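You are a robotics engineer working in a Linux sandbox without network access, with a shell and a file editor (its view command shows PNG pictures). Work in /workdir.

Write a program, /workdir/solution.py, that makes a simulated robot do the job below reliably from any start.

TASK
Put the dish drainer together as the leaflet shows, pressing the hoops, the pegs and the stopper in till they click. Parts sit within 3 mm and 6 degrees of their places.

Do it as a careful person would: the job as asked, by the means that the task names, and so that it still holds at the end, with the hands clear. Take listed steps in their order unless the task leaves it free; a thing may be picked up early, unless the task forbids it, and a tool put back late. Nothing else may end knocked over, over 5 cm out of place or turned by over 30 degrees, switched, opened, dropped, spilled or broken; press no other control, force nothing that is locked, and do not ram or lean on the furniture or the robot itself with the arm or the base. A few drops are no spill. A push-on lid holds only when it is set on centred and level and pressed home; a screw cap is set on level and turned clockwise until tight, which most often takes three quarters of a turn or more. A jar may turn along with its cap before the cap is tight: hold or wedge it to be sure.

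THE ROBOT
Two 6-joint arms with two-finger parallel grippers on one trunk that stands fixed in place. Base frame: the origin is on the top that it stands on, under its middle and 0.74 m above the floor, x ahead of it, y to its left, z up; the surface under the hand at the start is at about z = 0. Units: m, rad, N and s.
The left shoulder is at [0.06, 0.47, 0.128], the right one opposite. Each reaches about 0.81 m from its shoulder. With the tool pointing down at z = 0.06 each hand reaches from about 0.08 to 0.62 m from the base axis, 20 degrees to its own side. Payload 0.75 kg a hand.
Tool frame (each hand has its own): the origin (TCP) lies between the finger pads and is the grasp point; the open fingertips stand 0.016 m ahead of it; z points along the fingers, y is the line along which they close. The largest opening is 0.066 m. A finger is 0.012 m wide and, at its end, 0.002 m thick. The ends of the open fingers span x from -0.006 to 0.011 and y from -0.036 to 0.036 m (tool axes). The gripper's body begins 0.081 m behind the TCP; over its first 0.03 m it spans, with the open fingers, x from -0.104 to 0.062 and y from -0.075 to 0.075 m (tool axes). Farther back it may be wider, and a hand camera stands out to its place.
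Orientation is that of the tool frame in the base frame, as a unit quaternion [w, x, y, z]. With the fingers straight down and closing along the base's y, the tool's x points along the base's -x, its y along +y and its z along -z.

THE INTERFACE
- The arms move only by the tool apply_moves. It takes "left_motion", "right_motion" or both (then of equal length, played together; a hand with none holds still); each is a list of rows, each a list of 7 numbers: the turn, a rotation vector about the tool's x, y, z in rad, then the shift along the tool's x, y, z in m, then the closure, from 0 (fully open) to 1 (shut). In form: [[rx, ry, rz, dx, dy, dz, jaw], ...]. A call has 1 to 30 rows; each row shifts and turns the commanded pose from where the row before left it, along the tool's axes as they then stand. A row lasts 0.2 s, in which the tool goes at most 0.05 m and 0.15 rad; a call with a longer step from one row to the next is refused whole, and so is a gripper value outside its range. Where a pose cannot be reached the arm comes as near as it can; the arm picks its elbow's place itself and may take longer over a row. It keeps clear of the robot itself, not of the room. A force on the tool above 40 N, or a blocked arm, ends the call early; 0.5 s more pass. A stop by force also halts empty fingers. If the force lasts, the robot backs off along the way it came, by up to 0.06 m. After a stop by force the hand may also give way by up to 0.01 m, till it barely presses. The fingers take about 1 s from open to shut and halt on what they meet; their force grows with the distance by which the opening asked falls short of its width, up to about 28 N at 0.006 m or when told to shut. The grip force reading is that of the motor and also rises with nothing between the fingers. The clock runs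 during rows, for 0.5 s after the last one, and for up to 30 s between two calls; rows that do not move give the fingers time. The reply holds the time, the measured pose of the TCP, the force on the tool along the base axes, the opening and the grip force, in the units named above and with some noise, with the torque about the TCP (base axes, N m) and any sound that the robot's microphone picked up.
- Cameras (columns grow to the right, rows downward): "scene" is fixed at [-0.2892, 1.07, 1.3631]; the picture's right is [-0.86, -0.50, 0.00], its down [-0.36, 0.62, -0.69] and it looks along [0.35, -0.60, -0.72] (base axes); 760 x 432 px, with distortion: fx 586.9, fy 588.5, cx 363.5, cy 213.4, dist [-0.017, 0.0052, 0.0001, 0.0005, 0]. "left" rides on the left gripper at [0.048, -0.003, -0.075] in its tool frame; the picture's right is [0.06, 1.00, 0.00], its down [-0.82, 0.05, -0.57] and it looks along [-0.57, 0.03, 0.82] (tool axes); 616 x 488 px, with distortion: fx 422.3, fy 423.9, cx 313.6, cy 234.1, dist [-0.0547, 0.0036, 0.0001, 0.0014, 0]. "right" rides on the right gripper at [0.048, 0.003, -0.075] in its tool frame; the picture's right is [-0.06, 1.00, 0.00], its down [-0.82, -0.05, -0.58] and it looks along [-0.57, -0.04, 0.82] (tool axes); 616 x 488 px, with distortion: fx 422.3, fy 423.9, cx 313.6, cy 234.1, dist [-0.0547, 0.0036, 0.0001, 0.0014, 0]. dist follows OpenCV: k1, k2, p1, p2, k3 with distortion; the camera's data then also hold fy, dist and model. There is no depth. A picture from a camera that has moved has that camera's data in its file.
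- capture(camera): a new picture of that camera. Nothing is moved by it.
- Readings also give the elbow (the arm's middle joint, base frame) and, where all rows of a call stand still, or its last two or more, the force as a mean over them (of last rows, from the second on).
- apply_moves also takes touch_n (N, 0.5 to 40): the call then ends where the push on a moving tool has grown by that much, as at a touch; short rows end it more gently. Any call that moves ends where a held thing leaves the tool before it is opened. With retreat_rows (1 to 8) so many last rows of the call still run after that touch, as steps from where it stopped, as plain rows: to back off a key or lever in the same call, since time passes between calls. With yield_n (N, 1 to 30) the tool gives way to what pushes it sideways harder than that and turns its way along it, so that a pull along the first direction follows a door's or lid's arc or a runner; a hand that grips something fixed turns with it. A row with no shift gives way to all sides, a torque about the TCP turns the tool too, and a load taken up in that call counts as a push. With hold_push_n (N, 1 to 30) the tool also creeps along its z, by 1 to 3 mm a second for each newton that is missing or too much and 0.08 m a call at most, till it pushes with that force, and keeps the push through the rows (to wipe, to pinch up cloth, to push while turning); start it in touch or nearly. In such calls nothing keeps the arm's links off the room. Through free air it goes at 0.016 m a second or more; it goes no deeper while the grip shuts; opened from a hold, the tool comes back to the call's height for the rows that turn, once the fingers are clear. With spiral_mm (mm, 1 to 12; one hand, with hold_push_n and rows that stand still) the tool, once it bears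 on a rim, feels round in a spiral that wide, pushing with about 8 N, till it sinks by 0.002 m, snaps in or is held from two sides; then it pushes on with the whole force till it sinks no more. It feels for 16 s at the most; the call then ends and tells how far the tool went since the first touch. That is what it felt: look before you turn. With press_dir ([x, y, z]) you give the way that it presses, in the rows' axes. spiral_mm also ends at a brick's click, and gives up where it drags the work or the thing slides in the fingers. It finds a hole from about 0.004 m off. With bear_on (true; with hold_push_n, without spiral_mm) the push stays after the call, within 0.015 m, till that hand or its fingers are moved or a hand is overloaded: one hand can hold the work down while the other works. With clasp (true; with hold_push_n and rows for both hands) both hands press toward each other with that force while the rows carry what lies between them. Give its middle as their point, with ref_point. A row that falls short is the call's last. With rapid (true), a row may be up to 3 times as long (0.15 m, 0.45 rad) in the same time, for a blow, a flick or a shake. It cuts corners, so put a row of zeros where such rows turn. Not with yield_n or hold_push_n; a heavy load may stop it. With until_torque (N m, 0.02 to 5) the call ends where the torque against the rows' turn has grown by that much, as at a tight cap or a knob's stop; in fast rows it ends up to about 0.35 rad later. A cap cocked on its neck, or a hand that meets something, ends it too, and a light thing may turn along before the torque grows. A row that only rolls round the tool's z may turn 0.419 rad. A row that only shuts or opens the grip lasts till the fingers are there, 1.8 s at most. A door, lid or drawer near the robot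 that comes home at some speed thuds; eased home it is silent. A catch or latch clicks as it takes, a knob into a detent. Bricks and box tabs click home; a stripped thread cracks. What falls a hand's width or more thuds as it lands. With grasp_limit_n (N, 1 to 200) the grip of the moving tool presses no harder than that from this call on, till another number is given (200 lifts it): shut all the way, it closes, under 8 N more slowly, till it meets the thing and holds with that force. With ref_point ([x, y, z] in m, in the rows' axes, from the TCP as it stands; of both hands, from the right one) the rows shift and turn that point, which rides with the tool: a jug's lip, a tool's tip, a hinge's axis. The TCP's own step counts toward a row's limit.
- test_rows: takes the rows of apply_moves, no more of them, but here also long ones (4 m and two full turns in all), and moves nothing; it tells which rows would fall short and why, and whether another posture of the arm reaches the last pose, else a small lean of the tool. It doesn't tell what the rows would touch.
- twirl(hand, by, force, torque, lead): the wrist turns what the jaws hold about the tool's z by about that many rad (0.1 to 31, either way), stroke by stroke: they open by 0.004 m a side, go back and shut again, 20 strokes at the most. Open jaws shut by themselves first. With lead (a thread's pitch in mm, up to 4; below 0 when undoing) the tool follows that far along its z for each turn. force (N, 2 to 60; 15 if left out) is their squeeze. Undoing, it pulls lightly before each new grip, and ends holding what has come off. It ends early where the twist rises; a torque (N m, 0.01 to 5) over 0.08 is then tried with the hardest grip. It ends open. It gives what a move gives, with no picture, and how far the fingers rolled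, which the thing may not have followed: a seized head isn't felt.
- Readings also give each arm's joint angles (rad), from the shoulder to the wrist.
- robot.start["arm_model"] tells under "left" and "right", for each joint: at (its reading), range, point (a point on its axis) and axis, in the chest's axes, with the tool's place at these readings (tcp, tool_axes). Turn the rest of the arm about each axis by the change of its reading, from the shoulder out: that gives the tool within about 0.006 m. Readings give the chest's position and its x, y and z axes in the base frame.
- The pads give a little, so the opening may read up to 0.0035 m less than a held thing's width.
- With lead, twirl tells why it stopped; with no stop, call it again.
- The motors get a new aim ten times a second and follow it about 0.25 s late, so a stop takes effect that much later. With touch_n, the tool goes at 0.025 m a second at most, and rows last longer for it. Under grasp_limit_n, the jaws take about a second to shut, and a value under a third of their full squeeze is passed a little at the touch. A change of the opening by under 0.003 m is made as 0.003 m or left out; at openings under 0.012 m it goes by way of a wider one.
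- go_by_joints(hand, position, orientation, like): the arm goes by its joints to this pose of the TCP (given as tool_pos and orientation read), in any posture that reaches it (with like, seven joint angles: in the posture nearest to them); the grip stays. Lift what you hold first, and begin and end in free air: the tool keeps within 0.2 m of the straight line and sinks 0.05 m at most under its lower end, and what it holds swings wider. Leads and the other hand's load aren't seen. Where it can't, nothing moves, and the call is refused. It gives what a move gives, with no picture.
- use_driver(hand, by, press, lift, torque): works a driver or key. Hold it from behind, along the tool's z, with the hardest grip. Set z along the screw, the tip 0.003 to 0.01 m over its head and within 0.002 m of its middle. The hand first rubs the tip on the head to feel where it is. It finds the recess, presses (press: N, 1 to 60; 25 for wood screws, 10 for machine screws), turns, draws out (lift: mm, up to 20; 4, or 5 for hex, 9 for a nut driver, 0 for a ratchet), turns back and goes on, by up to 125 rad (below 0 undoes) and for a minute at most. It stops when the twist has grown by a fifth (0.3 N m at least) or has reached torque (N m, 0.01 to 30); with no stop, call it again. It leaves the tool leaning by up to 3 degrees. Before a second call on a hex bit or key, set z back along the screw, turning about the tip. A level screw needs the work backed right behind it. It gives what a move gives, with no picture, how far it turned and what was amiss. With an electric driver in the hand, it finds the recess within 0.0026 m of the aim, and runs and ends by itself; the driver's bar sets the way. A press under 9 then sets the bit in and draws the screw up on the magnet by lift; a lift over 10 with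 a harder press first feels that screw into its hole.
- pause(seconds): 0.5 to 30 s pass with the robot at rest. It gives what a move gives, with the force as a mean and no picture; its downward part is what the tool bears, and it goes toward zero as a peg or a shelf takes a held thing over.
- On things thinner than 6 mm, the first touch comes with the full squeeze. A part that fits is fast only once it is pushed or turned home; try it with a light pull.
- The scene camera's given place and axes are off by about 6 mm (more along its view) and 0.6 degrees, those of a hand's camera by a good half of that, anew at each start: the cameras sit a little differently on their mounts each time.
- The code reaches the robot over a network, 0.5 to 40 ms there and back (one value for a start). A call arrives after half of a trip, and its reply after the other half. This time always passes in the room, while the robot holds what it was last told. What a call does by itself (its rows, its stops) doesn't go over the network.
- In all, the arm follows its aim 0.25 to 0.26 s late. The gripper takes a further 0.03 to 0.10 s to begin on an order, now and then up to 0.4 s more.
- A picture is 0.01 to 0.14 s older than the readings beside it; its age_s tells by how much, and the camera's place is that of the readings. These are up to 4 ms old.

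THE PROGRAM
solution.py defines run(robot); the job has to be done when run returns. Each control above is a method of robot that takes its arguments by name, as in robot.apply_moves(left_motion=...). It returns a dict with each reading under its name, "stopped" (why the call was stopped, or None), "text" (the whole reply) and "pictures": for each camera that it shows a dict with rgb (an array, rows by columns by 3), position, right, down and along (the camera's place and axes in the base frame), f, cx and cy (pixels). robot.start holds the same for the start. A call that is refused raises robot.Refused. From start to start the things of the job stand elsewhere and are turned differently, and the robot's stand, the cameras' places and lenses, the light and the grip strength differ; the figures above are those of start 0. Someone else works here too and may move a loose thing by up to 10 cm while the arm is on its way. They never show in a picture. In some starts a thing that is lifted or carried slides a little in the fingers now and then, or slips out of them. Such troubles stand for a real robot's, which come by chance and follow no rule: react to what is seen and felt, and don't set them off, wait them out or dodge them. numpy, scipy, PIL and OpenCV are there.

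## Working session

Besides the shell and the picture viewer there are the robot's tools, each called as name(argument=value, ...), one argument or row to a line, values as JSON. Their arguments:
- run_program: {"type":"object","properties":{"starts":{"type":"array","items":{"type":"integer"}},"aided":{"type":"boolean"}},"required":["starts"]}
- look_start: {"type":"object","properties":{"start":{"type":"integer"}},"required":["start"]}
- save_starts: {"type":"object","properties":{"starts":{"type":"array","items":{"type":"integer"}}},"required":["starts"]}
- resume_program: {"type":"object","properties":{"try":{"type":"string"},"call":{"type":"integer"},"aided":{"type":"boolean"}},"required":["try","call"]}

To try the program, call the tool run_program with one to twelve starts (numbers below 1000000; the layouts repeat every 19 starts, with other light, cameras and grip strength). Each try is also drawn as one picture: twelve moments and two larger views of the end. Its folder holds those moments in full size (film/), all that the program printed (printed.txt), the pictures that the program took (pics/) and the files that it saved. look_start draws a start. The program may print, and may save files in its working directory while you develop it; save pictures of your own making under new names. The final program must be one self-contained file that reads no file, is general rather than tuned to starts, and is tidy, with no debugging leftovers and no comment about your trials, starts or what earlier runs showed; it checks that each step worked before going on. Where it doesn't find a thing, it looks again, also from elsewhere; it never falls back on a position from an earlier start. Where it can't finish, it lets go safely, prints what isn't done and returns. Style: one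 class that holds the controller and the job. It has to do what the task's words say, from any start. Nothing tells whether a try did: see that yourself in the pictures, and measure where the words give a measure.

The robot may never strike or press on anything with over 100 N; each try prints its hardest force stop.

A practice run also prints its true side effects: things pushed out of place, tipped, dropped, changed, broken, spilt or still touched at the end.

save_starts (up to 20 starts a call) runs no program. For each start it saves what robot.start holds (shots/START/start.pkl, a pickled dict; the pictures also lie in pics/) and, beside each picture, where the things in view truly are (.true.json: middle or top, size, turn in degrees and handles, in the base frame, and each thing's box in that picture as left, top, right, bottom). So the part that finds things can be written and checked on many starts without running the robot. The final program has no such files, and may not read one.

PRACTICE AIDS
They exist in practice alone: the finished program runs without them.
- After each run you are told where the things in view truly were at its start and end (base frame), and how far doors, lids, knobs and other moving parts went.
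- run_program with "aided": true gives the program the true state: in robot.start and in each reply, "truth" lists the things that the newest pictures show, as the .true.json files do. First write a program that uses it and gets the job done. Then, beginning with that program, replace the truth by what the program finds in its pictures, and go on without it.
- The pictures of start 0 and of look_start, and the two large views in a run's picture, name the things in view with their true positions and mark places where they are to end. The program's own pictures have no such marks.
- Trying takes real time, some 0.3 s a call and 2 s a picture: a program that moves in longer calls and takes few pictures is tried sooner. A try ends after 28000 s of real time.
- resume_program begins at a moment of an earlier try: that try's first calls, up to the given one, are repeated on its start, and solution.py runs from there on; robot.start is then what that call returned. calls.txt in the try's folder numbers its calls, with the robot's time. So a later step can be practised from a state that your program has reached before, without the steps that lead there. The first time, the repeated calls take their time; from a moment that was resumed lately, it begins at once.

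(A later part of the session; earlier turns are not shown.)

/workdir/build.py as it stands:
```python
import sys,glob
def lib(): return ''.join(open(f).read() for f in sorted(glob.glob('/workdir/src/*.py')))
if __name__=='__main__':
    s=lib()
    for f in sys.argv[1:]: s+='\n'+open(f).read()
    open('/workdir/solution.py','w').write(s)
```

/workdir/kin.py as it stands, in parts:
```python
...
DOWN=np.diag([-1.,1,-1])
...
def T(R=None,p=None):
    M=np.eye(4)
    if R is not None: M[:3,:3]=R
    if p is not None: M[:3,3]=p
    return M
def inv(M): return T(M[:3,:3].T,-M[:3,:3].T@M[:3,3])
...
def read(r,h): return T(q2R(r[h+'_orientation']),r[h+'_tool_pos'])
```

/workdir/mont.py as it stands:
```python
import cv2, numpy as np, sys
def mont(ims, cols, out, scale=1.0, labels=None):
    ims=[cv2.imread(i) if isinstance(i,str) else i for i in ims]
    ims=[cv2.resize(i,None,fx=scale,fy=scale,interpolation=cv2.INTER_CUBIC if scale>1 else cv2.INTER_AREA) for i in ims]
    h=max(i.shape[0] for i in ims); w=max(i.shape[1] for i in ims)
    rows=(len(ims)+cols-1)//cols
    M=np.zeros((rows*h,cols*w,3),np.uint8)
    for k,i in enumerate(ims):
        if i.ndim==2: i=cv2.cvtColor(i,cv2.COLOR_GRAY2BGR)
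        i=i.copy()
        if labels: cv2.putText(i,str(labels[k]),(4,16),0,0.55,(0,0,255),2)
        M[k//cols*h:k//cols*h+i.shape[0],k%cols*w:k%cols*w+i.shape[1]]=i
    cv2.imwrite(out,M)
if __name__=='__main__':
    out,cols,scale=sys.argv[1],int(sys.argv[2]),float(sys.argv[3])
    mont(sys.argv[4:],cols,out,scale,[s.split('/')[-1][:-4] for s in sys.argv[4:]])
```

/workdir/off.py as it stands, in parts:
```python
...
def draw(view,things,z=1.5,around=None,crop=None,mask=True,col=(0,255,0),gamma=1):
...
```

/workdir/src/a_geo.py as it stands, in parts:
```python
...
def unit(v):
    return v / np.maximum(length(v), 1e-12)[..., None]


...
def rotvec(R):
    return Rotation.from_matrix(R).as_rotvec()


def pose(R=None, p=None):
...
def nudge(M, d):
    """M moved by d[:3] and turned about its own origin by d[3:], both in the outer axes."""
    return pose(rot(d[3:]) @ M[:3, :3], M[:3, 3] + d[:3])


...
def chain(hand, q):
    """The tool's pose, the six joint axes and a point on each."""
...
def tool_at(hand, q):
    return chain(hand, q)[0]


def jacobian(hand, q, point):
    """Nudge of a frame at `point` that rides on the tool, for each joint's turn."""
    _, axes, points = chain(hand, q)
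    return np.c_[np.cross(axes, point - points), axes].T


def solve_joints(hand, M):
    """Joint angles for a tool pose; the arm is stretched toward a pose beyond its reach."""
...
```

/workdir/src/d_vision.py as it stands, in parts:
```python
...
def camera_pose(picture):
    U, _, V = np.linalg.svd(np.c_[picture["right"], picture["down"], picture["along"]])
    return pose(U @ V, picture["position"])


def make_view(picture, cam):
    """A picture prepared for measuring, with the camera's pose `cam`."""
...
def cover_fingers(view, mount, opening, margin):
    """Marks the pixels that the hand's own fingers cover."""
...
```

```bash
cd /workdir && cat > an5.py <<'E'
from off import *
import kin
def grav(h,q):
    M,ax,pt=chain(h,q); masses=[(1,0.8,pt[1]+0.7*(pt[2]-pt[1])),(2,0.75,pt[2]+0.6*(pt[3]-pt[2])),(4,0.1,at(M,[0,0,-0.16])),(5,0.6,at(M,[-0.012,0,-0.095]))]
    return np.array([sum(ax[j]@np.cross(c-pt[j],[0,0,-9.81*m]) for i,m,c in masses if i>=j) for j in range(6)])
L=pickle.load(open('runs/003_start6/log.pkl','rb'))
prev={}
for i,e in enumerate(L['log'][:118]):
    h=e['h']; r=e['r']; A=kin.read(r,h); q=solve_joints(h,A); qc=solve_joints(h,e['cmd'])
    W=np.r_[r[h+'_wrist_force'],r[h+'_ft_torque']]; tau=jacobian(h,q,A[:3,3]).T@W
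    if h in prev and (i<26 or i>52): print(i,h[0],'dq',np.round((q-prev[h])*1e3).astype(int),'lag',np.round((q-qc)*1e3,1),'tau',tau,'g',grav(h,q)[1:5])
    prev[h]=q
E
python3 an5.py
```

```text
2 l dq [-560  528 -162  -20 -546  477] lag [-0.4 -6.8  7.3 10.4  4.1 -8.2] tau [ 0.46  0.91  3.01  0.24  1.81 -0.01] g [5.48 3.48 0.   0.19]
3 l dq [  181    19   -14   -32   115 -1594] lag [-3.5 -7.6  3.6  1.5  1.5  2.8] tau [-0.26  0.74  3.1  -0.05  1.7   0.01] g [ 5.42  3.32 -0.03  0.03]
4 l dq [-149 -309  480 -102 -440 -154] lag [  6.6  18.  -12.8   3.4  11.6  11.1] tau [ 0.45 -0.12 -2.43  0.13 -1.3   0.06] g [3.58 3.3  0.01 0.19]
5 l dq [  92  401 -592 -194  381 -756] lag [-4.  -9.3  4.4 10.1  3.3  1.3] tau [-0.96  0.78  3.09  0.15  1.84  0.01] g [5.96 3.34 0.18 0.02]
6 l dq [-146  164 -699  128  742 1249] lag [-0.7 -5.9  5.1  5.9 -2.  -8.6] tau [-0.47  1.23  2.82  0.05  1.98 -0.03] g [ 6.65  3.18  0.06 -0.03]
7 l dq [ -93 -114  761  351 -674  339] lag [  4.1  26.9 -12.6   1.9  11.2  -3.8] tau [ 0.06 -0.21 -3.06  0.16 -1.97 -0.02] g [ 6.1   3.22 -0.13  0.01]
8 l dq [  -23   292  -466   -45   133 -1402] lag [ 0.8 -2.   1.4  8.4  2.9  3.4] tau [ 0.17  1.28  3.46 -0.01  2.28  0.01] g [ 7.58  3.29 -0.1  -0.06]
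9 l dq [ 459    0 -141 -684  130  832] lag [-2.4 -1.6 -2.6  4.8  4.8 -3.1] tau [-1.62  0.89  3.21  0.38  2.64 -0.01] g [7.68 3.39 0.31 0.  ]
10 l dq [ 267 -478  548  137 -154 -502] lag [ -2.7  27.3 -13.3  -1.9   3.    4.1] tau [ 0.51 -0.18 -2.92 -0.52 -2.21  0.04] g [5.26 3.4  0.24 0.02]
11 l dq [-575  298 -238  146  -67 -300] lag [ 2.3 -9.1  9.2  5.3 -2.7  7.2] tau [-0.6   1.13  3.4   0.25  2.12  0.03] g [6.83 3.36 0.16 0.01]
12 l dq [  83 -466  215   87  265 1343] lag [-6.9 20.4 -9.2  6.8 -0.2 -4.4] tau [ 0.19  0.41 -2.2  -0.2  -1.98 -0.04] g [4.33 3.45 0.09 0.09]
13 l dq [-282  481 -131  465  -47 -997] lag [ -0.  -10.1   8.    7.2   0.   -0. ] tau [ 0.87  0.74  3.3  -0.09  1.98  0.02] g [ 6.66  3.12 -0.2  -0.17]
14 l dq [ 185  368 -677 -335  418 -197] lag [-2.8  0.9 -5.9  9.1  5.1  6.6] tau [-0.01 -1.31 -0.78  0.01  0.08 -0.02] g [ 8.18  3.12  0.01 -0.25]
15 l dq [ 174 -226  467  -35 -626  981] lag [ -4.8  32.1 -13.9   8.5  11.4  -5.2] tau [ 0.06 -0.41 -3.44 -0.1  -2.64  0.03] g [7.58 3.39 0.02 0.06]
16 l dq [ -352   151  -551   271   529 -1366] lag [ 0.6 -5.1  4.9  6.8  1.8  2.9] tau [ 0.42  2.45  3.87 -0.1   3.03 -0.  ] g [ 7.99  3.19 -0.11 -0.1 ]
17 l dq [ 313 -435  939 -285 -320 1480] lag [ -4.2  24.5 -10.8   4.1   1.3  -4.2] tau [-0.26 -0.06 -2.76 -0.33 -2.1  -0.03] g [ 5.93  3.11  0.03 -0.14]
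18 l dq [ -48 -488  709  143 -823  177] lag [  0.3  12.9 -11.    4.9   9.1  -6.7] tau [-0.04 -0.32 -2.62 -0.06 -1.3  -0.01] g [ 3.21  3.23 -0.05  0.26]
19 l dq [  -72   666 -1160    29  1050   180] lag [  1.2 -10.2   5.5   3.1  -0.4  -3.1] tau [ 0.36  0.96  3.36  0.04  2.19 -0.01] g [ 7.01  3.3  -0.07 -0.09]
20 l dq [ 330   41   74 -578 -343 -472] lag [ -2.8   5.8 -14.9   3.4  10.3   6. ] tau [ 0.89 -1.18 -2.08 -0.19 -1.11  0.06] g [7.3  3.4  0.28 0.02]
21 l dq [-387   -6 -129  500  175 -139] lag [-0.1  4.7  6.9  5.1 -2.1  3.2] tau [ 0.17  1.26  2.47  0.09  1.46 -0.03] g [ 7.26  3.38 -0.03 -0.  ]
22 l dq [ -28  -52  125  199 -189 -238] lag [ 1.3 24.2 -1.1  1.6  0.5  4.2] tau [ 0.34 -0.38 -3.07  0.25 -2.34  0.01] g [ 7.07  3.44 -0.16  0.05]
23 l dq [  93 -273  146 -240  392 1807] lag [-1.7 20.3 -0.8  3.6 -2.3 -3.3] tau [ 0.08  0.94 -0.26 -0.01 -0.93 -0.03] g [ 5.54  3.34  0.07 -0.04]
24 l dq [ 1 -1 -8  0 16 -1] lag [-1.  17.4 11.1  4.3 -4.1 -2. ] tau [ 0.14  1.67  1.26  0.11 -0.23 -0.01] g [ 5.52  3.33  0.07 -0.04]
25 l dq [ -51  -98  102   98 -157  236] lag [ 0.4 21.5 -9.7  1.4  8.7 -2.3] tau [ 0.07 -0.5  -2.79 -0.03 -1.58 -0.02] g [5.06 3.43 0.02 0.05]
53 r dq [ 0  0  6  0 -6  0] lag [ 2.8 21.3 -0.4 -4.   2.1  5.2] tau [ 0.35  0.19 -1.36  0.2  -1.18 -0.  ] g [7.14 3.39 0.06 0.02]
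54 r dq [0 0 1 0 0 0] lag [ 5.4 18.   4.9 -4.   0.1  7.7] tau [-0.73  0.42 -1.41 -0.23 -1.32  0.02] g [7.14 3.39 0.06 0.02]
55 r dq [-4  0  0  0  0 -4] lag [ 3.9 15.2  9.5 -4.1 -1.7  6.2] tau [-0.16  1.42  0.91 -0.01  0.04 -0.  ] g [7.14 3.39 0.06 0.02]
56 r dq [-1  0 -1 -1 -1 -1] lag [ 5.1 11.8 13.  -4.8 -4.5  7.5] tau [-0.12  1.9   2.27  0.03  0.85  0.01] g [7.14 3.39 0.06 0.02]
57 r dq [-3 -2 -2  2  0 -3] lag [ 4.7  7.1 15.9 -2.9 -6.2  7. ] tau [0.39 1.6  2.19 0.2  0.91 0.02] g [7.14 3.4  0.06 0.02]
58 r dq [-3  1 -5 -1  1 -3] lag [ 4.8  5.4 16.  -3.6 -7.3  7.1] tau [0.25 1.49 2.06 0.16 0.82 0.03] g [7.15 3.4  0.06 0.03]
59 r dq [-4 -2 -3  0  0 -4] lag [ 3.3  0.6 18.4 -3.4 -9.4  5.5] tau [0.   1.7  2.62 0.05 1.19 0.03] g [7.14 3.4  0.06 0.03]
60 r dq [-2  1 -9 -1  6 -2] lag [ 4.2 -1.7 14.1 -4.1 -5.6  6.5] tau [0.14 1.7  2.83 0.11 1.37 0.  ] g [7.15 3.41 0.06 0.03]
61 r dq [0 0 0 0 0 0] lag [ 1.6  1.4  9.1 -4.1 -3.6  3.9] tau [-0.46  0.01 -0.82 -0.15 -0.68 -0.02] g [7.15 3.41 0.06 0.03]
62 r dq [0 0 0 0 0 0] lag [-1.1  4.4  4.2 -4.1 -1.7  1.2] tau [-0.16 -0.07 -0.71 -0.04 -0.52  0.01] g [7.15 3.41 0.06 0.03]
63 r dq [0 0 1 2 0 0] lag [-3.5  7.3  0.2 -2.4  0.5 -1.4] tau [ 0.11 -0.89 -2.52  0.12 -1.62 -0.02] g [7.15 3.41 0.06 0.03]
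64 r dq [ 5  0  7 -1 -1  5] lag [-1.6 10.3  2.3 -3.6  1.5  0.6] tau [-0.36 -1.18 -3.08 -0.14 -1.87 -0.03] g [7.14 3.4  0.06 0.03]
65 r dq [1 2 1 1 0 1] lag [-3.4 14.9 -1.5 -2.9  3.4 -1.2] tau [-0.08 -0.84 -3.05 -0.02 -1.99 -0.03] g [7.15 3.4  0.06 0.02]
66 r dq [4 0 2 1 0 4] lag [-2.3 18.  -4.  -2.1  5.7 -0.2] tau [-0.11 -0.86 -3.1  -0.02 -2.03 -0.04] g [7.15 3.39 0.06 0.02]
67 r dq [ 2 -1 11 -1 -8  2] lag [-3.4 19.5  2.2 -3.1 -0.4 -1.1] tau [ 0.19 -0.8  -3.71  0.07 -2.57 -0.02] g [7.14 3.39 0.06 0.02]
68 r dq [ 4  1  1 -1  0  4] lag [-2.5 23.3 -1.6 -4.   1.4 -0.2] tau [ 0.1  -0.57 -3.49  0.09 -2.49 -0.01] g [7.14 3.39 0.06 0.02]
69 r dq [ 2 -3  7  1 -2  2] lag [-3.  23.6  0.6 -3.2  1.5 -0.8] tau [-0.06 -0.42 -3.53  0.   -2.6  -0.04] g [7.12 3.39 0.06 0.02]
70 r dq [ 4 -3  4 -1 -3  4] lag [-1.7 23.3 -0.2 -3.9 -0.   0.6] tau [-0.78 -0.97 -3.72 -0.26 -2.51  0.01] g [7.11 3.39 0.06 0.02]
71 r dq [ 2  2 -1 -1  1  2] lag [-2.1 27.9 -5.6 -4.8  2.5  0.4] tau [ 0.3  -0.99 -3.75  0.17 -2.5  -0.  ] g [7.12 3.39 0.06 0.02]
72 r dq [ 3 -4  5  0  0  3] lag [-1.3 26.4 -5.3 -4.7  3.8  1.1] tau [-0.22 -0.26 -3.42 -0.04 -2.56 -0.03] g [7.1  3.38 0.06 0.02]
73 r dq [ 0  0  1  0 -1  0] lag [ 4.  20.4  4.6 -4.7 -0.2  6.4] tau [-0.07  0.76 -1.18  0.01 -1.39  0.02] g [7.09 3.38 0.06 0.02]
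74 r dq [-5 -2  2  1 -2 -5] lag [ 4.5 13.2 15.6 -3.9 -5.7  6.9] tau [-0.04  2.    2.05  0.08  0.65  0.02] g [7.09 3.39 0.06 0.02]
75 r dq [  0   3 -11   0   4   0] lag [ 3.1 10.8 12.7 -3.6 -4.9  5.4] tau [-0.05  1.83  2.01  0.08  0.58  0.01] g [7.11 3.39 0.06 0.02]
76 r dq [ 0 -2 -4  0  1  0] lag [ 1.7  3.9 16.9 -3.4 -6.6  4. ] tau [0.11 1.78 2.51 0.1  1.05 0.03] g [7.1  3.4  0.06 0.03]
77 r dq [ 0  0 -4  0  0  0] lag [ 0.2 -1.7 21.3 -3.2 -9.8  2.4] tau [-0.11  1.77  2.44  0.03  0.97  0.02] g [7.1  3.4  0.06 0.03]
78 r dq [  0   2 -18  -2  10   0] lag [-1.3 -5.1 12.  -4.7 -2.6  1. ] tau [-0.18  1.96  3.23  0.01  1.58  0.01] g [7.12 3.41 0.06 0.03]
79 r dq [ 2 -2 -2  0 -1  2] lag [ -0.8 -11.9  18.4  -4.5  -6.7   1.4] tau [-0.08  1.12  3.09  0.06  1.9   0.03] g [7.12 3.41 0.06 0.03]
80 r dq [  1   0 -10   2   2   0] lag [ -1.8 -17.6  17.1  -2.3  -7.7   0.4] tau [ 0.06  1.46  3.69  0.04  2.26 -0.01] g [7.12 3.42 0.06 0.04]
81 r dq [  1   6 -10   0   5   1] lag [ -1.8 -17.2  15.5  -2.3  -6.5   0.3] tau [-0.55  1.63  3.83 -0.15  2.29 -0.01] g [7.15 3.42 0.06 0.04]
82 r dq [ 2  4 -4 -1  2  2] lag [ -1.4 -19.   20.5  -3.3  -7.9   0.8] tau [-0.17  1.76  3.84 -0.03  2.27  0.  ] g [7.17 3.42 0.06 0.04]
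83 r dq [-1  0 -3  1  1 -1] lag [ -0.6 -13.6   8.9  -2.3  -3.5   1.6] tau [-0.18 -0.5  -0.02 -0.01  0.29 -0.02] g [7.17 3.42 0.06 0.04]
84 r dq [ 0  1 -1 -1  2  1] lag [ 1.4 -7.4 -0.6 -3.3  1.5  3.6] tau [-0.46 -1.18 -1.76 -0.14 -0.77 -0.  ] g [7.17 3.42 0.06 0.04]
85 r dq [ 0  1 10  0 -2  0] lag [ 3.3 -0.9  0.8 -3.7  2.6  5.5] tau [-0.33 -1.21 -2.06 -0.02 -0.99  0.03] g [7.17 3.41 0.06 0.03]
86 r dq [ 0 -1 12  0 -7  0] lag [ 4.3  3.4  4.5 -3.9 -0.9  6.5] tau [-0.12 -1.27 -2.75 -0.   -1.51 -0.  ] g [7.16 3.41 0.06 0.03]
87 r dq [-1  0  3  1  0 -1] lag [ 4.9  8.4 -0.6 -3.1  1.9  7.2] tau [-0.34 -0.7  -2.68 -0.11 -1.81 -0.  ] g [7.16 3.4  0.06 0.03]
88 r dq [-2  1 11 -2 -4 -2] lag [ 4.5 14.4  1.6 -5.3  1.6  6.9] tau [ 0.67 -0.53 -2.91  0.32 -2.06  0.02] g [7.15 3.4  0.06 0.02]
89 r dq [-1 -1 11  2 -6 -2] lag [ 4.7 18.3  3.9 -2.8 -0.8  7. ] tau [ 0.66 -0.55 -3.5   0.32 -2.55 -0.  ] g [7.14 3.39 0.06 0.02]
90 r dq [ 0  0  6 -2 -3  0] lag [ 6.3 23.5  1.5 -4.8 -0.1  8.7] tau [ 0.17 -0.6  -3.78  0.08 -2.71  0.03] g [7.14 3.39 0.06 0.02]
91 r dq [-2 -4  6  0 -2 -2] lag [ 5.5 24.4 -0.2 -4.9  0.7  7.9] tau [ 0.49 -0.41 -3.38  0.25 -2.49  0.04] g [7.12 3.39 0.06 0.02]
92 r dq [-2 -5  6  0 -1 -2] lag [ 4.9 24.4 -2.1 -4.9  2.5  7.3] tau [ 0.34 -0.72 -3.55  0.23 -2.44  0.04] g [7.09 3.39 0.06 0.02]
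93 r dq [ 0 -4  8  0 -4  0] lag [ 6.  25.1 -1.8 -4.9  1.6  8.5] tau [-0.23 -0.26 -3.6  -0.09 -2.71  0.01] g [7.07 3.38 0.06 0.02]
94 r dq [-2 -6  9  1 -4 -2] lag [ 5.2 23.6 -0.7 -4.   0.2  7.6] tau [-0.22 -0.55 -3.59 -0.04 -2.57  0.03] g [7.04 3.38 0.06 0.02]
95 r dq [ 0 -2  3  0 -1  0] lag [ 2.  12.1 18.2 -4.  -7.2  4.4] tau [-0.25  1.97  1.85 -0.07  0.44  0.02] g [7.03 3.38 0.06 0.02]
96 r dq [  0   1 -17   0   7   0] lag [-1.4  3.2 17.6 -3.5 -6.7  0.9] tau [-0.31  2.09  2.58 -0.11  0.92 -0.03] g [7.05 3.39 0.06 0.03]
97 r dq [ 0  0 -5  0  5  0] lag [-1.6  3.9 16.9 -3.5 -6.6  0.7] tau [ 0.08  2.08  2.63  0.05  0.97 -0.04] g [7.05 3.4  0.06 0.03]
98 r dq [ 0  0 -8  1  6  0] lag [-1.9  4.2 13.6 -2.5 -5.4  0.3] tau [ 0.01  1.66  2.56  0.02  1.13 -0.03] g [7.06 3.4  0.06 0.03]
99 r dq [ 1  1 -4 -1  5  1] lag [-1.1  5.3 14.3 -3.5 -5.4  1.1] tau [0.11 1.84 2.54 0.08 1.01 0.01] g [7.06 3.4  0.06 0.03]
100 r dq [-1 -2 -4  1  4 -1] lag [-2.1  3.3 15.  -2.5 -6.   0.1] tau [-0.49  1.53  2.3  -0.16  1.    0.01] g [7.05 3.4  0.06 0.03]
101 r dq [ 1  1 -4 -1  5  1] lag [-1.5  4.6 15.4 -3.5 -5.8  0.7] tau [-0.28  1.56  2.28 -0.03  0.96 -0.  ] g [7.05 3.4  0.06 0.03]
102 r dq [ 0  0 -2  0  3  0] lag [-1.5  4.6 17.6 -3.5 -8.1  0.7] tau [ 0.28  1.7   2.18  0.18  0.79 -0.02] g [7.05 3.4  0.06 0.03]
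103 r dq [ 0 -1 -4  0  5  0] lag [-1.8  4.4 18.  -3.5 -8.3  0.4] tau [-0.36  2.11  2.45 -0.12  0.82 -0.05] g [7.05 3.4  0.06 0.03]
104 r dq [ 0  0 -7  0  6  0] lag [-1.7  5.  15.9 -3.5 -6.9  0.4] tau [-0.1   1.87  2.42 -0.    0.92 -0.02] g [7.06 3.4  0.06 0.03]
105 r dq [0 0 0 0 0 0] lag [-1.7  4.8 11.3 -3.5 -2.   0.4] tau [-0.51  1.28  1.33 -0.2   0.45 -0.03] g [7.06 3.4  0.06 0.03]
106 r dq [0 0 0 0 0 0] lag [-1.7  4.6  6.7 -3.5  2.9  0.4] tau [-0.14  0.56  0.39 -0.06  0.15 -0.05] g [7.06 3.4  0.06 0.03]
107 r dq [ 0  1 -1  0 -4  0] lag [-1.7  5.2  1.  -3.2  3.5  0.4] tau [-0.44 -0.6  -1.38 -0.16 -0.7  -0.03] g [7.06 3.41 0.06 0.03]
108 r dq [ 0 -2  5  0 -8  0] lag [-1.8  3.3  2.  -3.  -0.1  0.4] tau [-0.25 -1.23 -2.62 -0.07 -1.42  0.01] g [7.06 3.41 0.06 0.03]
109 r dq [-1  1  4  1 -2 -1] lag [-2.4  3.6  1.8 -2.2  2.5 -0.3] tau [-0.12 -0.87 -2.31 -0.01 -1.35 -0.  ] g [7.06 3.41 0.06 0.03]
110 r dq [ 0  0  2 -1 -5  0] lag [-2.1  3.  -0.5 -3.   2.7  0.1] tau [-0.42 -1.62 -2.74 -0.16 -1.33 -0.03] g [7.06 3.41 0.06 0.03]
111 r dq [ 0  1  6 -1 -5  0] lag [-1.8  3.3  1.  -4.   2.6  0.5] tau [-0.61 -0.59 -1.67 -0.22 -0.98  0.02] g [7.06 3.41 0.06 0.03]
112 r dq [ 1  1  2 -1 -5  1] lag [-0.9  3.6 -1.5 -4.7  2.1  1.4] tau [ 0.08 -1.38 -2.69  0.04 -1.4  -0.02] g [7.06 3.41 0.06 0.03]
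113 r dq [ 0 -1  7  2 -6 -1] lag [-1.3  2.4  1.5 -3.   1.3  0.9] tau [-0.07 -1.36 -2.7  -0.03 -1.42 -0.05] g [7.06 3.4  0.06 0.03]
114 r dq [ 0  2  3 -1 -3  0] lag [-1.4  3.8 -0.2 -4.   3.3  0.9] tau [-0.31 -1.04 -2.31 -0.08 -1.28  0.02] g [7.06 3.4  0.06 0.03]
115 r dq [ 0 -1  2  1 -3 -1] lag [-1.9  2.6 -2.8 -3.   5.5  0.4] tau [-0.4  -0.64 -1.6  -0.14 -0.82 -0.01] g [7.06 3.4  0.06 0.03]
116 r dq [ 1  0  4 -1 -6  1] lag [-1.3  1.8 -3.3 -3.7  3.9  1. ] tau [-0.08 -1.01 -2.17 -0.05 -1.14 -0.01] g [7.06 3.4  0.06 0.03]
117 r dq [ 0  0  1  0 -1  0] lag [-1.4  2.5  5.9 -3.7 -6.   0.9] tau [-0.25  0.09 -0.61 -0.1  -0.72 -0.03] g [7.06 3.4  0.06 0.03]
```

```bash
cd /workdir && cat > an6.py <<'E'
from off import *
import kin
SG={'left':np.array([-1,1,1,-1,1,-1]),'right':np.ones(6)}
for f in('runs/003_start6/log.pkl','runs/002_start0/log.pkl'):
  L=pickle.load(open(f,'rb'))
  for h in HANDS:
    D=[];D2=[];D3=[]
    for e in L['log']:
        if e['h']!=h: continue
        r=e['r']; A=kin.read(r,h); qj=np.array(r[h+'_joint angles'])[[0,1,3,4,5,6]]*SG[h]; F=tool_at(h,qj)
        D.append(gap(A,F)); D2.append(gap(inv(F)@A,np.eye(4))); D3.append(qj-solve_joints(h,e['cmd']))
    D=np.array(D)*1e3; D2=np.array(D2)*1e3
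    print(f,h,len(D),'\n world',D.mean(0),D.std(0),'\n tool',D2.mean(0),D2.std(0),'\n lag mean',np.mean(D3,0)*1e3)
  for h in HANDS:
    X=[inv(kin.read(p['r'],h))@camera_pose(p) for p in L['pics'] if p['cam']==h]
    D=np.array([gap(x,X[0]) for x in X])*1e3; print(h,'cam in tool',X[0][:3,3]*1e3,X[0][:3,2]*1e3,X[0][:3,0]*1e3,D.mean(0),D.std(0))
    X=[inv(tool_at(h,np.array(p['r'][h+'_joint angles'])[[0,1,3,4,5,6]]*SG[h]))@camera_pose(p) for p in L['pics'] if p['cam']==h]
    D=np.array([gap(x,X[0]) for x in X])*1e3; print(h,'cam in fk',X[0][:3,3]*1e3,X[0][:3,2]*1e3,X[0][:3,0]*1e3,D.mean(0),D.std(0))
for s in range(0,19,3):
    S=pickle.load(open(f'shots/{s}/start.pkl','rb'))
    for h in HANDS:
        A=kin.read(S,h); F=tool_at(h,np.array(S[h+'_joint angles'])[[0,1,3,4,5,6]]*SG[h]); print(s,h,'read-down',rotvec(A[:3,:3]@DOWN.T)*1e3,'fk-down',rotvec(F[:3,:3]@DOWN.T)*1e3, 'cam',(inv(A)@camera_pose(S['pictures'][h]))[:3,3]*1e3,(inv(A)@camera_pose(S['pictures'][h]))[:3,2]*1e3)
E
python3 an6.py
```

```text
runs/003_start6/log.pkl left 28 
 world [-0.19  0.36  0.08  0.67 -0.34  0.78] [0.27 0.3  0.41 1.53 1.09 1.19] 
 tool [-0.02  0.2  -0.06  0.02 -0.87 -0.88] [0.38 0.41 0.38 1.22 1.29 1.2 ] 
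 lag mean [ 0.1   8.62 -3.63  3.42  2.72  2.08]
runs/003_start6/log.pkl right 111 
 world [-0.04 -0.4   0.27  0.27 -0.75 -1.18] [0.35 0.21 0.35 1.47 1.12 1.04] 
 tool [ 0.05 -0.3  -0.27 -0.32 -1.    1.2 ] [0.36 0.33 0.35 1.4  0.99 1.04] 
 lag mean [ 0.95 10.25  4.37 -4.5  -0.37  1.62]
left cam in tool [ 47.8   -2.43 -74.76] [-574.89   32.55  817.58] [ 59.09 998.25   1.81] [ 0.05 -0.25  0.14 -1.01  1.57  1.1 ] [0.15 0.11 0.16 1.41 1.31 0.79]
left cam in fk [ 47.81  -2.65 -75.15] [-576.31   31.29  816.63] [ 58.37 998.29   2.94] [ 0.1   0.1   0.49 -2.11  2.49 -1.01] [0.3  0.33 0.35 1.6  1.23 1.37]
right cam in tool [ 48.2    3.42 -74.74] [-572.53  -35.16  819.13] [-62.12 998.07  -0.58] [-0.08 -0.13  0.    0.76 -0.7  -0.23] [0.16 0.16 0.13 1.38 0.86 0.59]
right cam in fk [ 48.63   3.13 -75.17] [-573.82  -35.54  818.21] [-62.66 998.03  -0.6 ] [-0.38  0.05  0.14  0.07 -0.44  0.54] [0.34 0.36 0.35 1.27 0.93 0.69]Traceback (most recent call last):
  File "/workdir/an6.py", line 8, in <module>
    for e in L['log']:
             ~^^^^^^^
TypeError: list indices must be integers or slices, not str
```

```bash
cd /workdir && python3 mont.py v/a.png 3 1.0 runs/002_start0/pics/00[2469]_*.png runs/002_start0/pics/01[1357]_*.png runs/002_start0/pics/02[0257]_*.png runs/002_start0/pics/030_*.png && python3 mont.py v/b.png 5 0.6 shots/{0..18}/pics/000_left.png
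```

```text
(no output)
```

View /workdir/v/a.png

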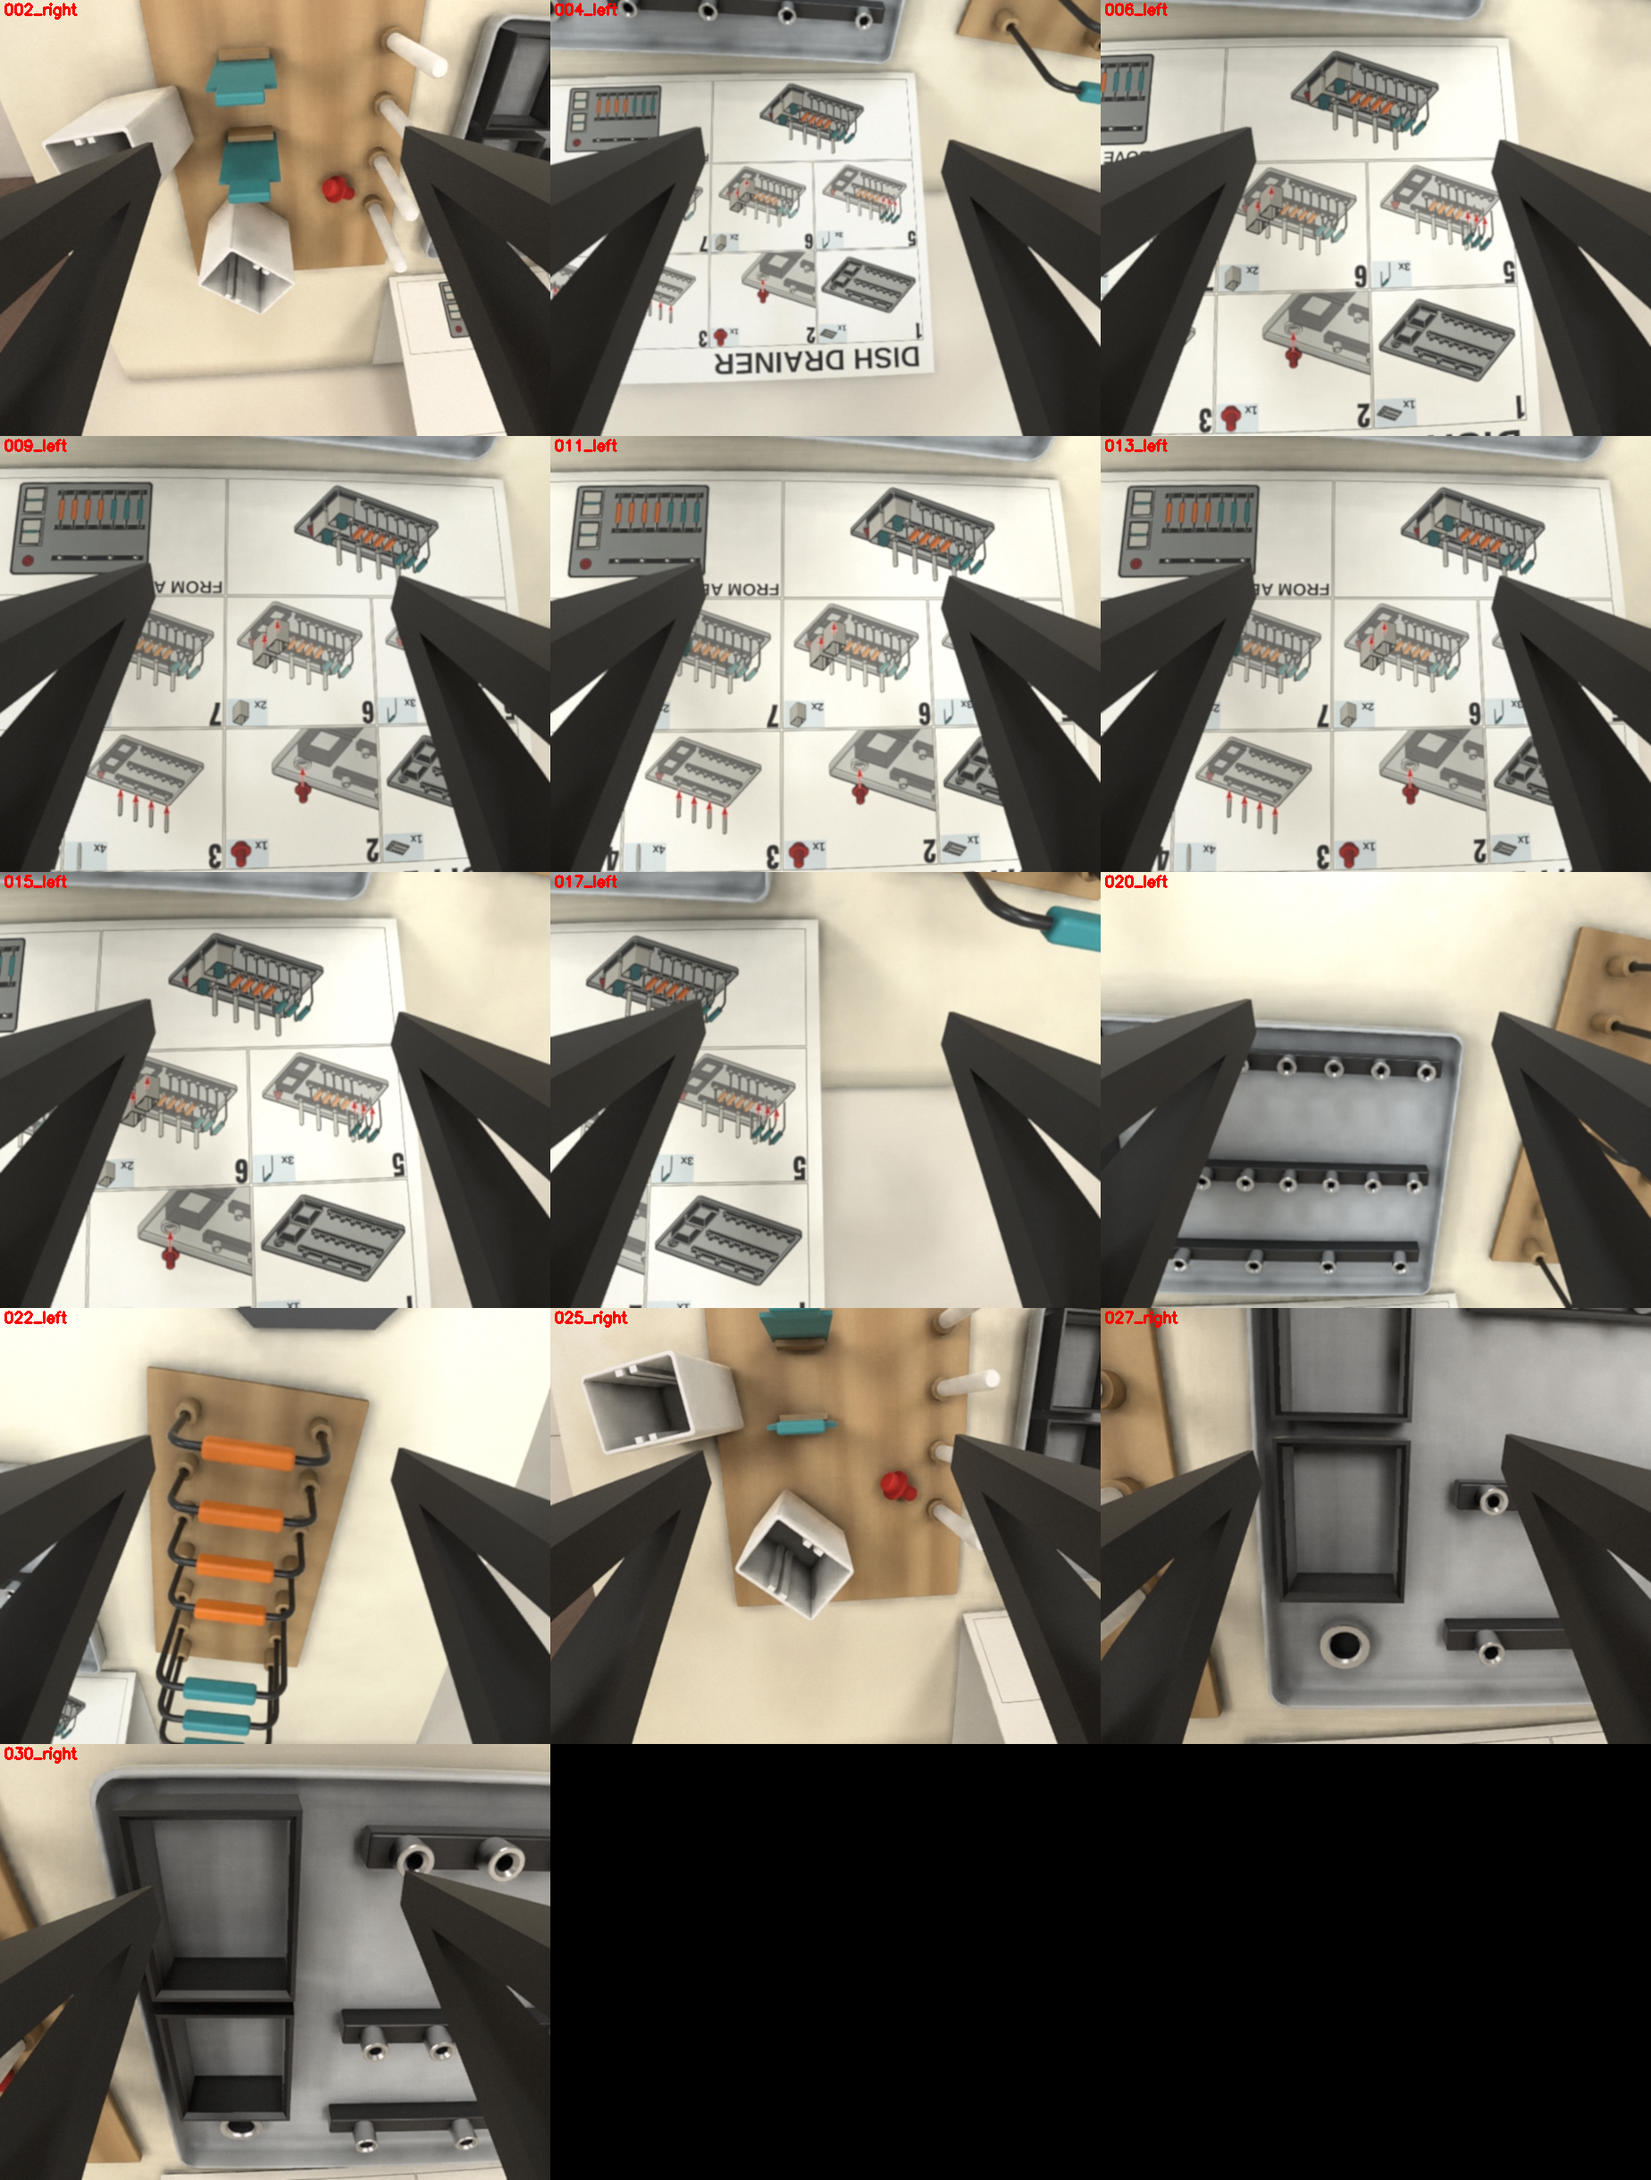

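View /workdir/v/b.png

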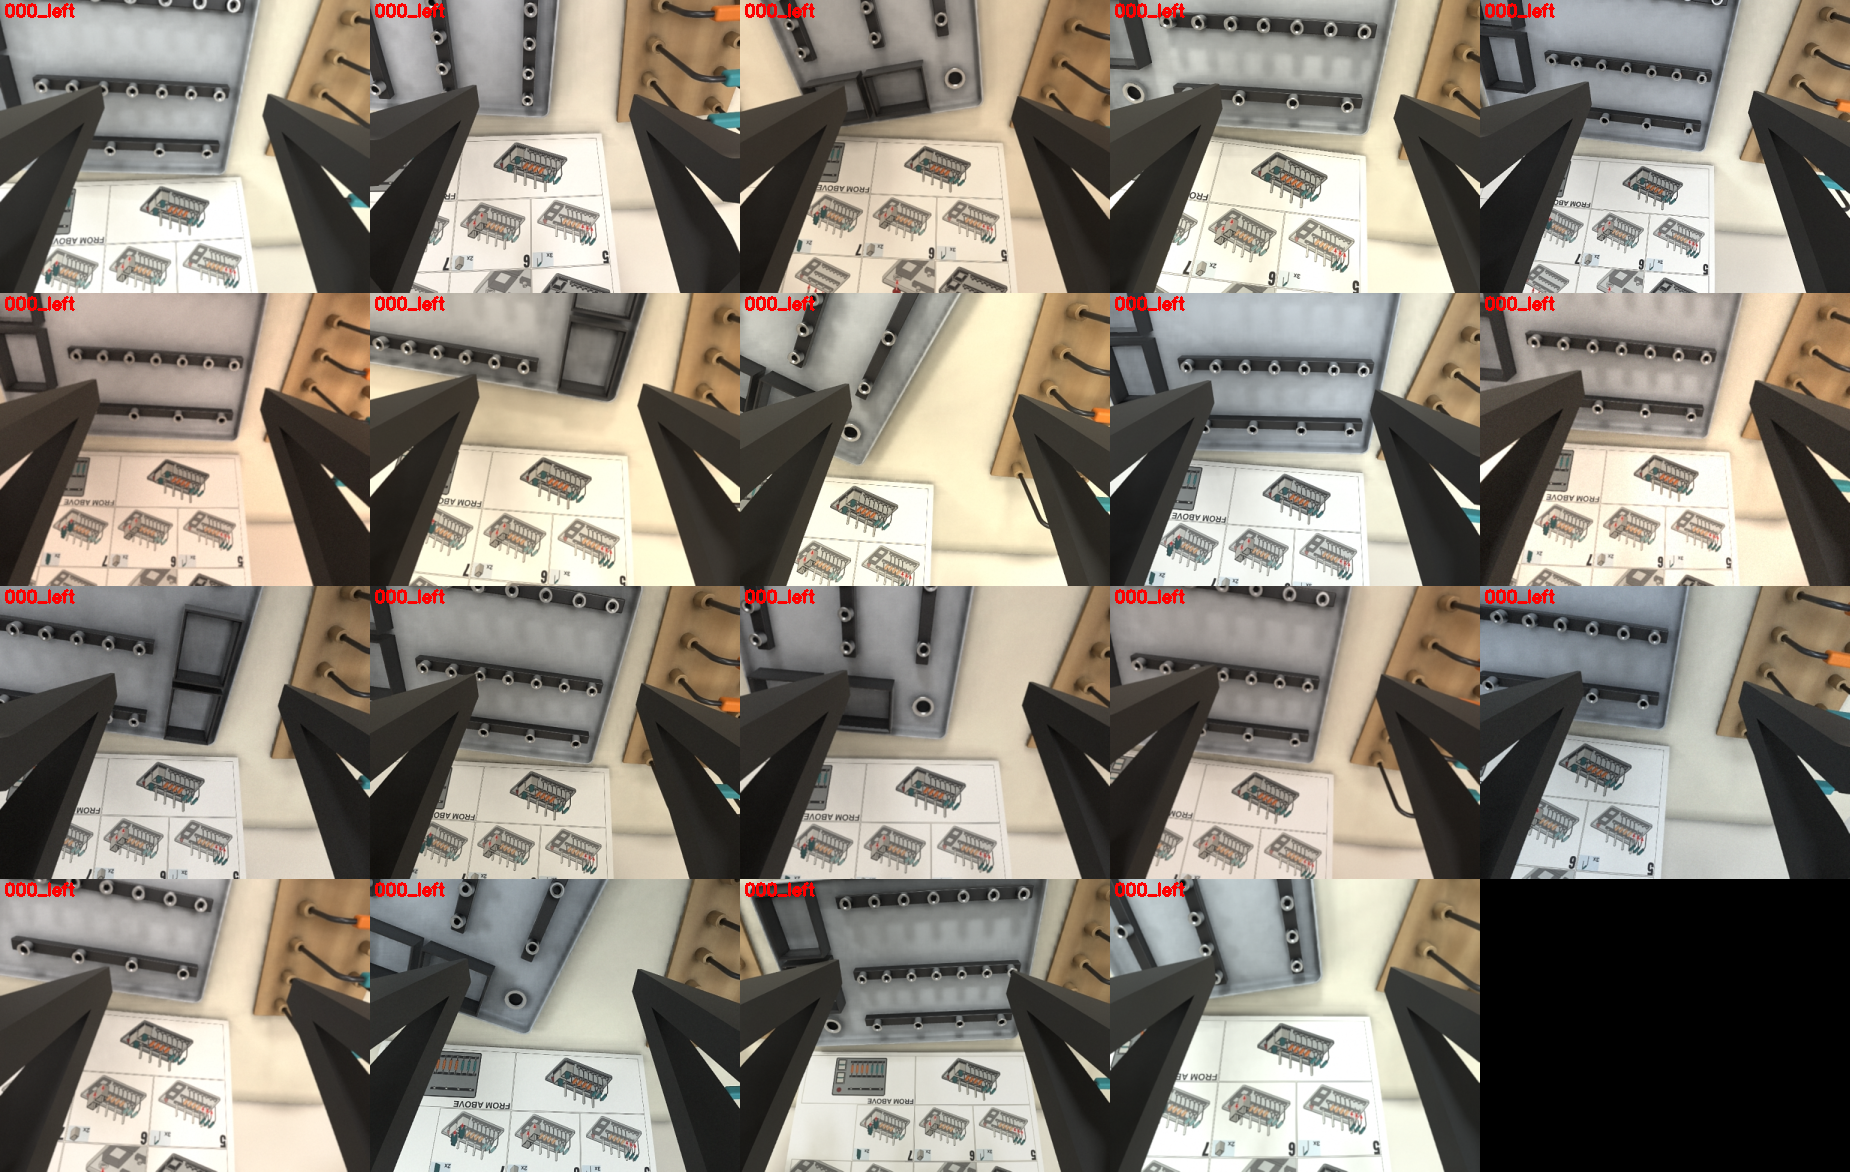

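```bash
cd /workdir && cat > t2.py <<'E'
from off import *
def MOUNT(s):
    al=unit(np.array([-0.5735,s*0.0346,0.8185])); r=np.array([s*0.06,0.9982,0]); r=unit(r-al*(r@al))
    return pose(np.c_[r,np.cross(al,r),al],[0.0479,-s*0.003,-0.0748])
CAL={'left':(np.array([0.31,-0.04,0.22,-3.24,-2.12,1.84])*DEG,np.r_[np.array([0.18,-0.37,-1.8])*MM,np.array([-0.09,-0.16,0.05])*DEG]),
'right':(np.array([-0.47,-0.49,0.83,0.38,-0.07,3.05])*DEG,np.r_[np.array([4.03,2.19,-3.69])*MM,np.array([-0.12,-0.33,0.05])*DEG])}
L=pickle.load(open('runs/003_start6/log.pkl','rb'))
FINGER[:]=[mm(-3,-0.5,17, 8,-0.5,17, -3,2.5,17, 8,2.5,17,  -26,4,-38, 14,2,-14, -26,29,-38, 17,20,-14),
          mm(14,2,-14, 17,20,-14, 24,4,-34, 24,29,-34, -26,4,-38,-26,29,-38,-18,5,-62,-18,30,-62, 21,5,-62,21,30,-62)]
ims=[]
J=[p for p in L['pics'] if p['tag']=='jaw']
for p in [J[0],J[2],J[4],J[6]]+[p for p in L['pics'] if p['tag']=='base'][:2]:
    h=p['cam']; v=make_view(p,np.eye(4)); X=nudge(MOUNT(1 if h=='left' else -1),CAL[h][1]); cover_fingers(v,X,p['r'][h+'_opening'],0)
    ims.append(draw(v,[],1,gamma=.5))
mont(ims,3,'v/a.png')
E
python3 t2.py
```

```text
(no output)
```

View /workdir/v/a.png

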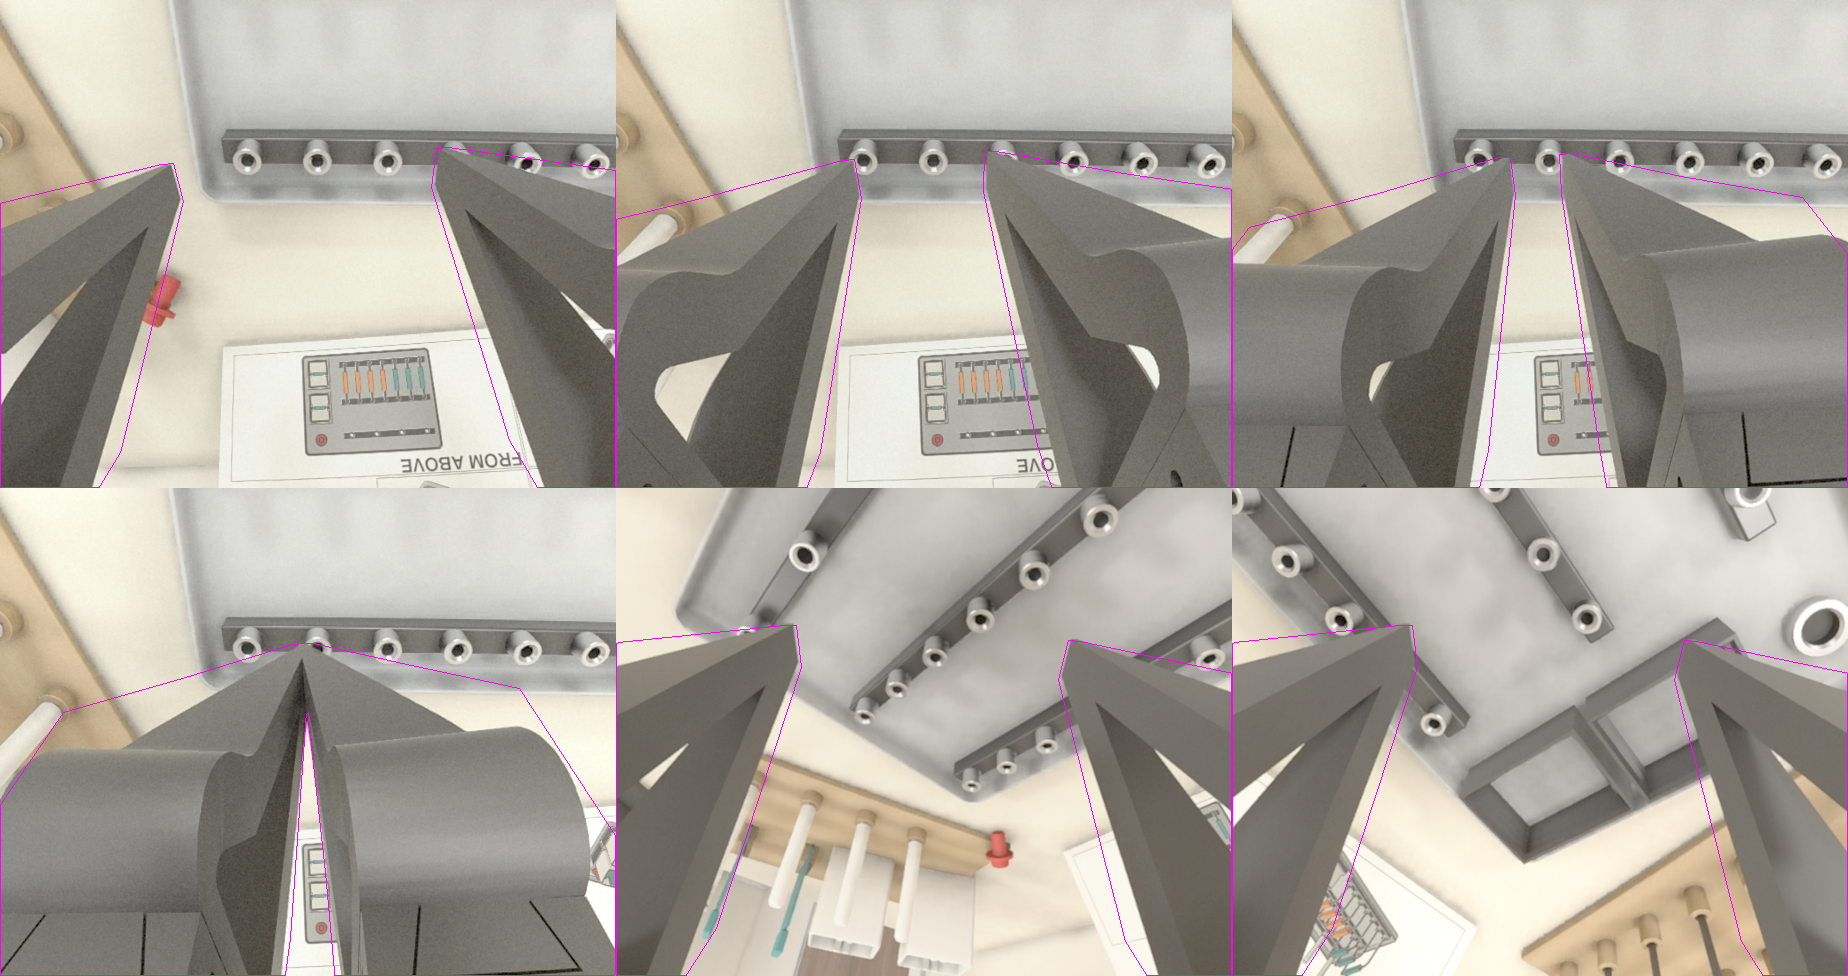

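```bash
cd /workdir && python3 - <<'E'
s=open('t2.py').read()
a=s.index('FINGER[:]'); b=s.index('ims=[]')
s=s[:a]+'''FINGER[:]=[mm(-3,0,17, 8,0,17, -3,2.5,17, 8,2.5,17,  -24,7,-45, 18,5,-33, -24,28,-45, 18,24,-33),
          mm(21,5,-30, 21,29,-30, 28,5,-40, 28,30,-40, -24,7,-45,-24,28,-45,-18,7,-62,-18,30,-62, 21,7,-62,21,30,-62)]
'''+s[b:]
open('t2.py','w').write(s.replace("mont(ims,3,'v/a.png')","mont(ims,3,'v/a.png',0.7)"))
E
python3 t2.py
```

```text
(no output)
```

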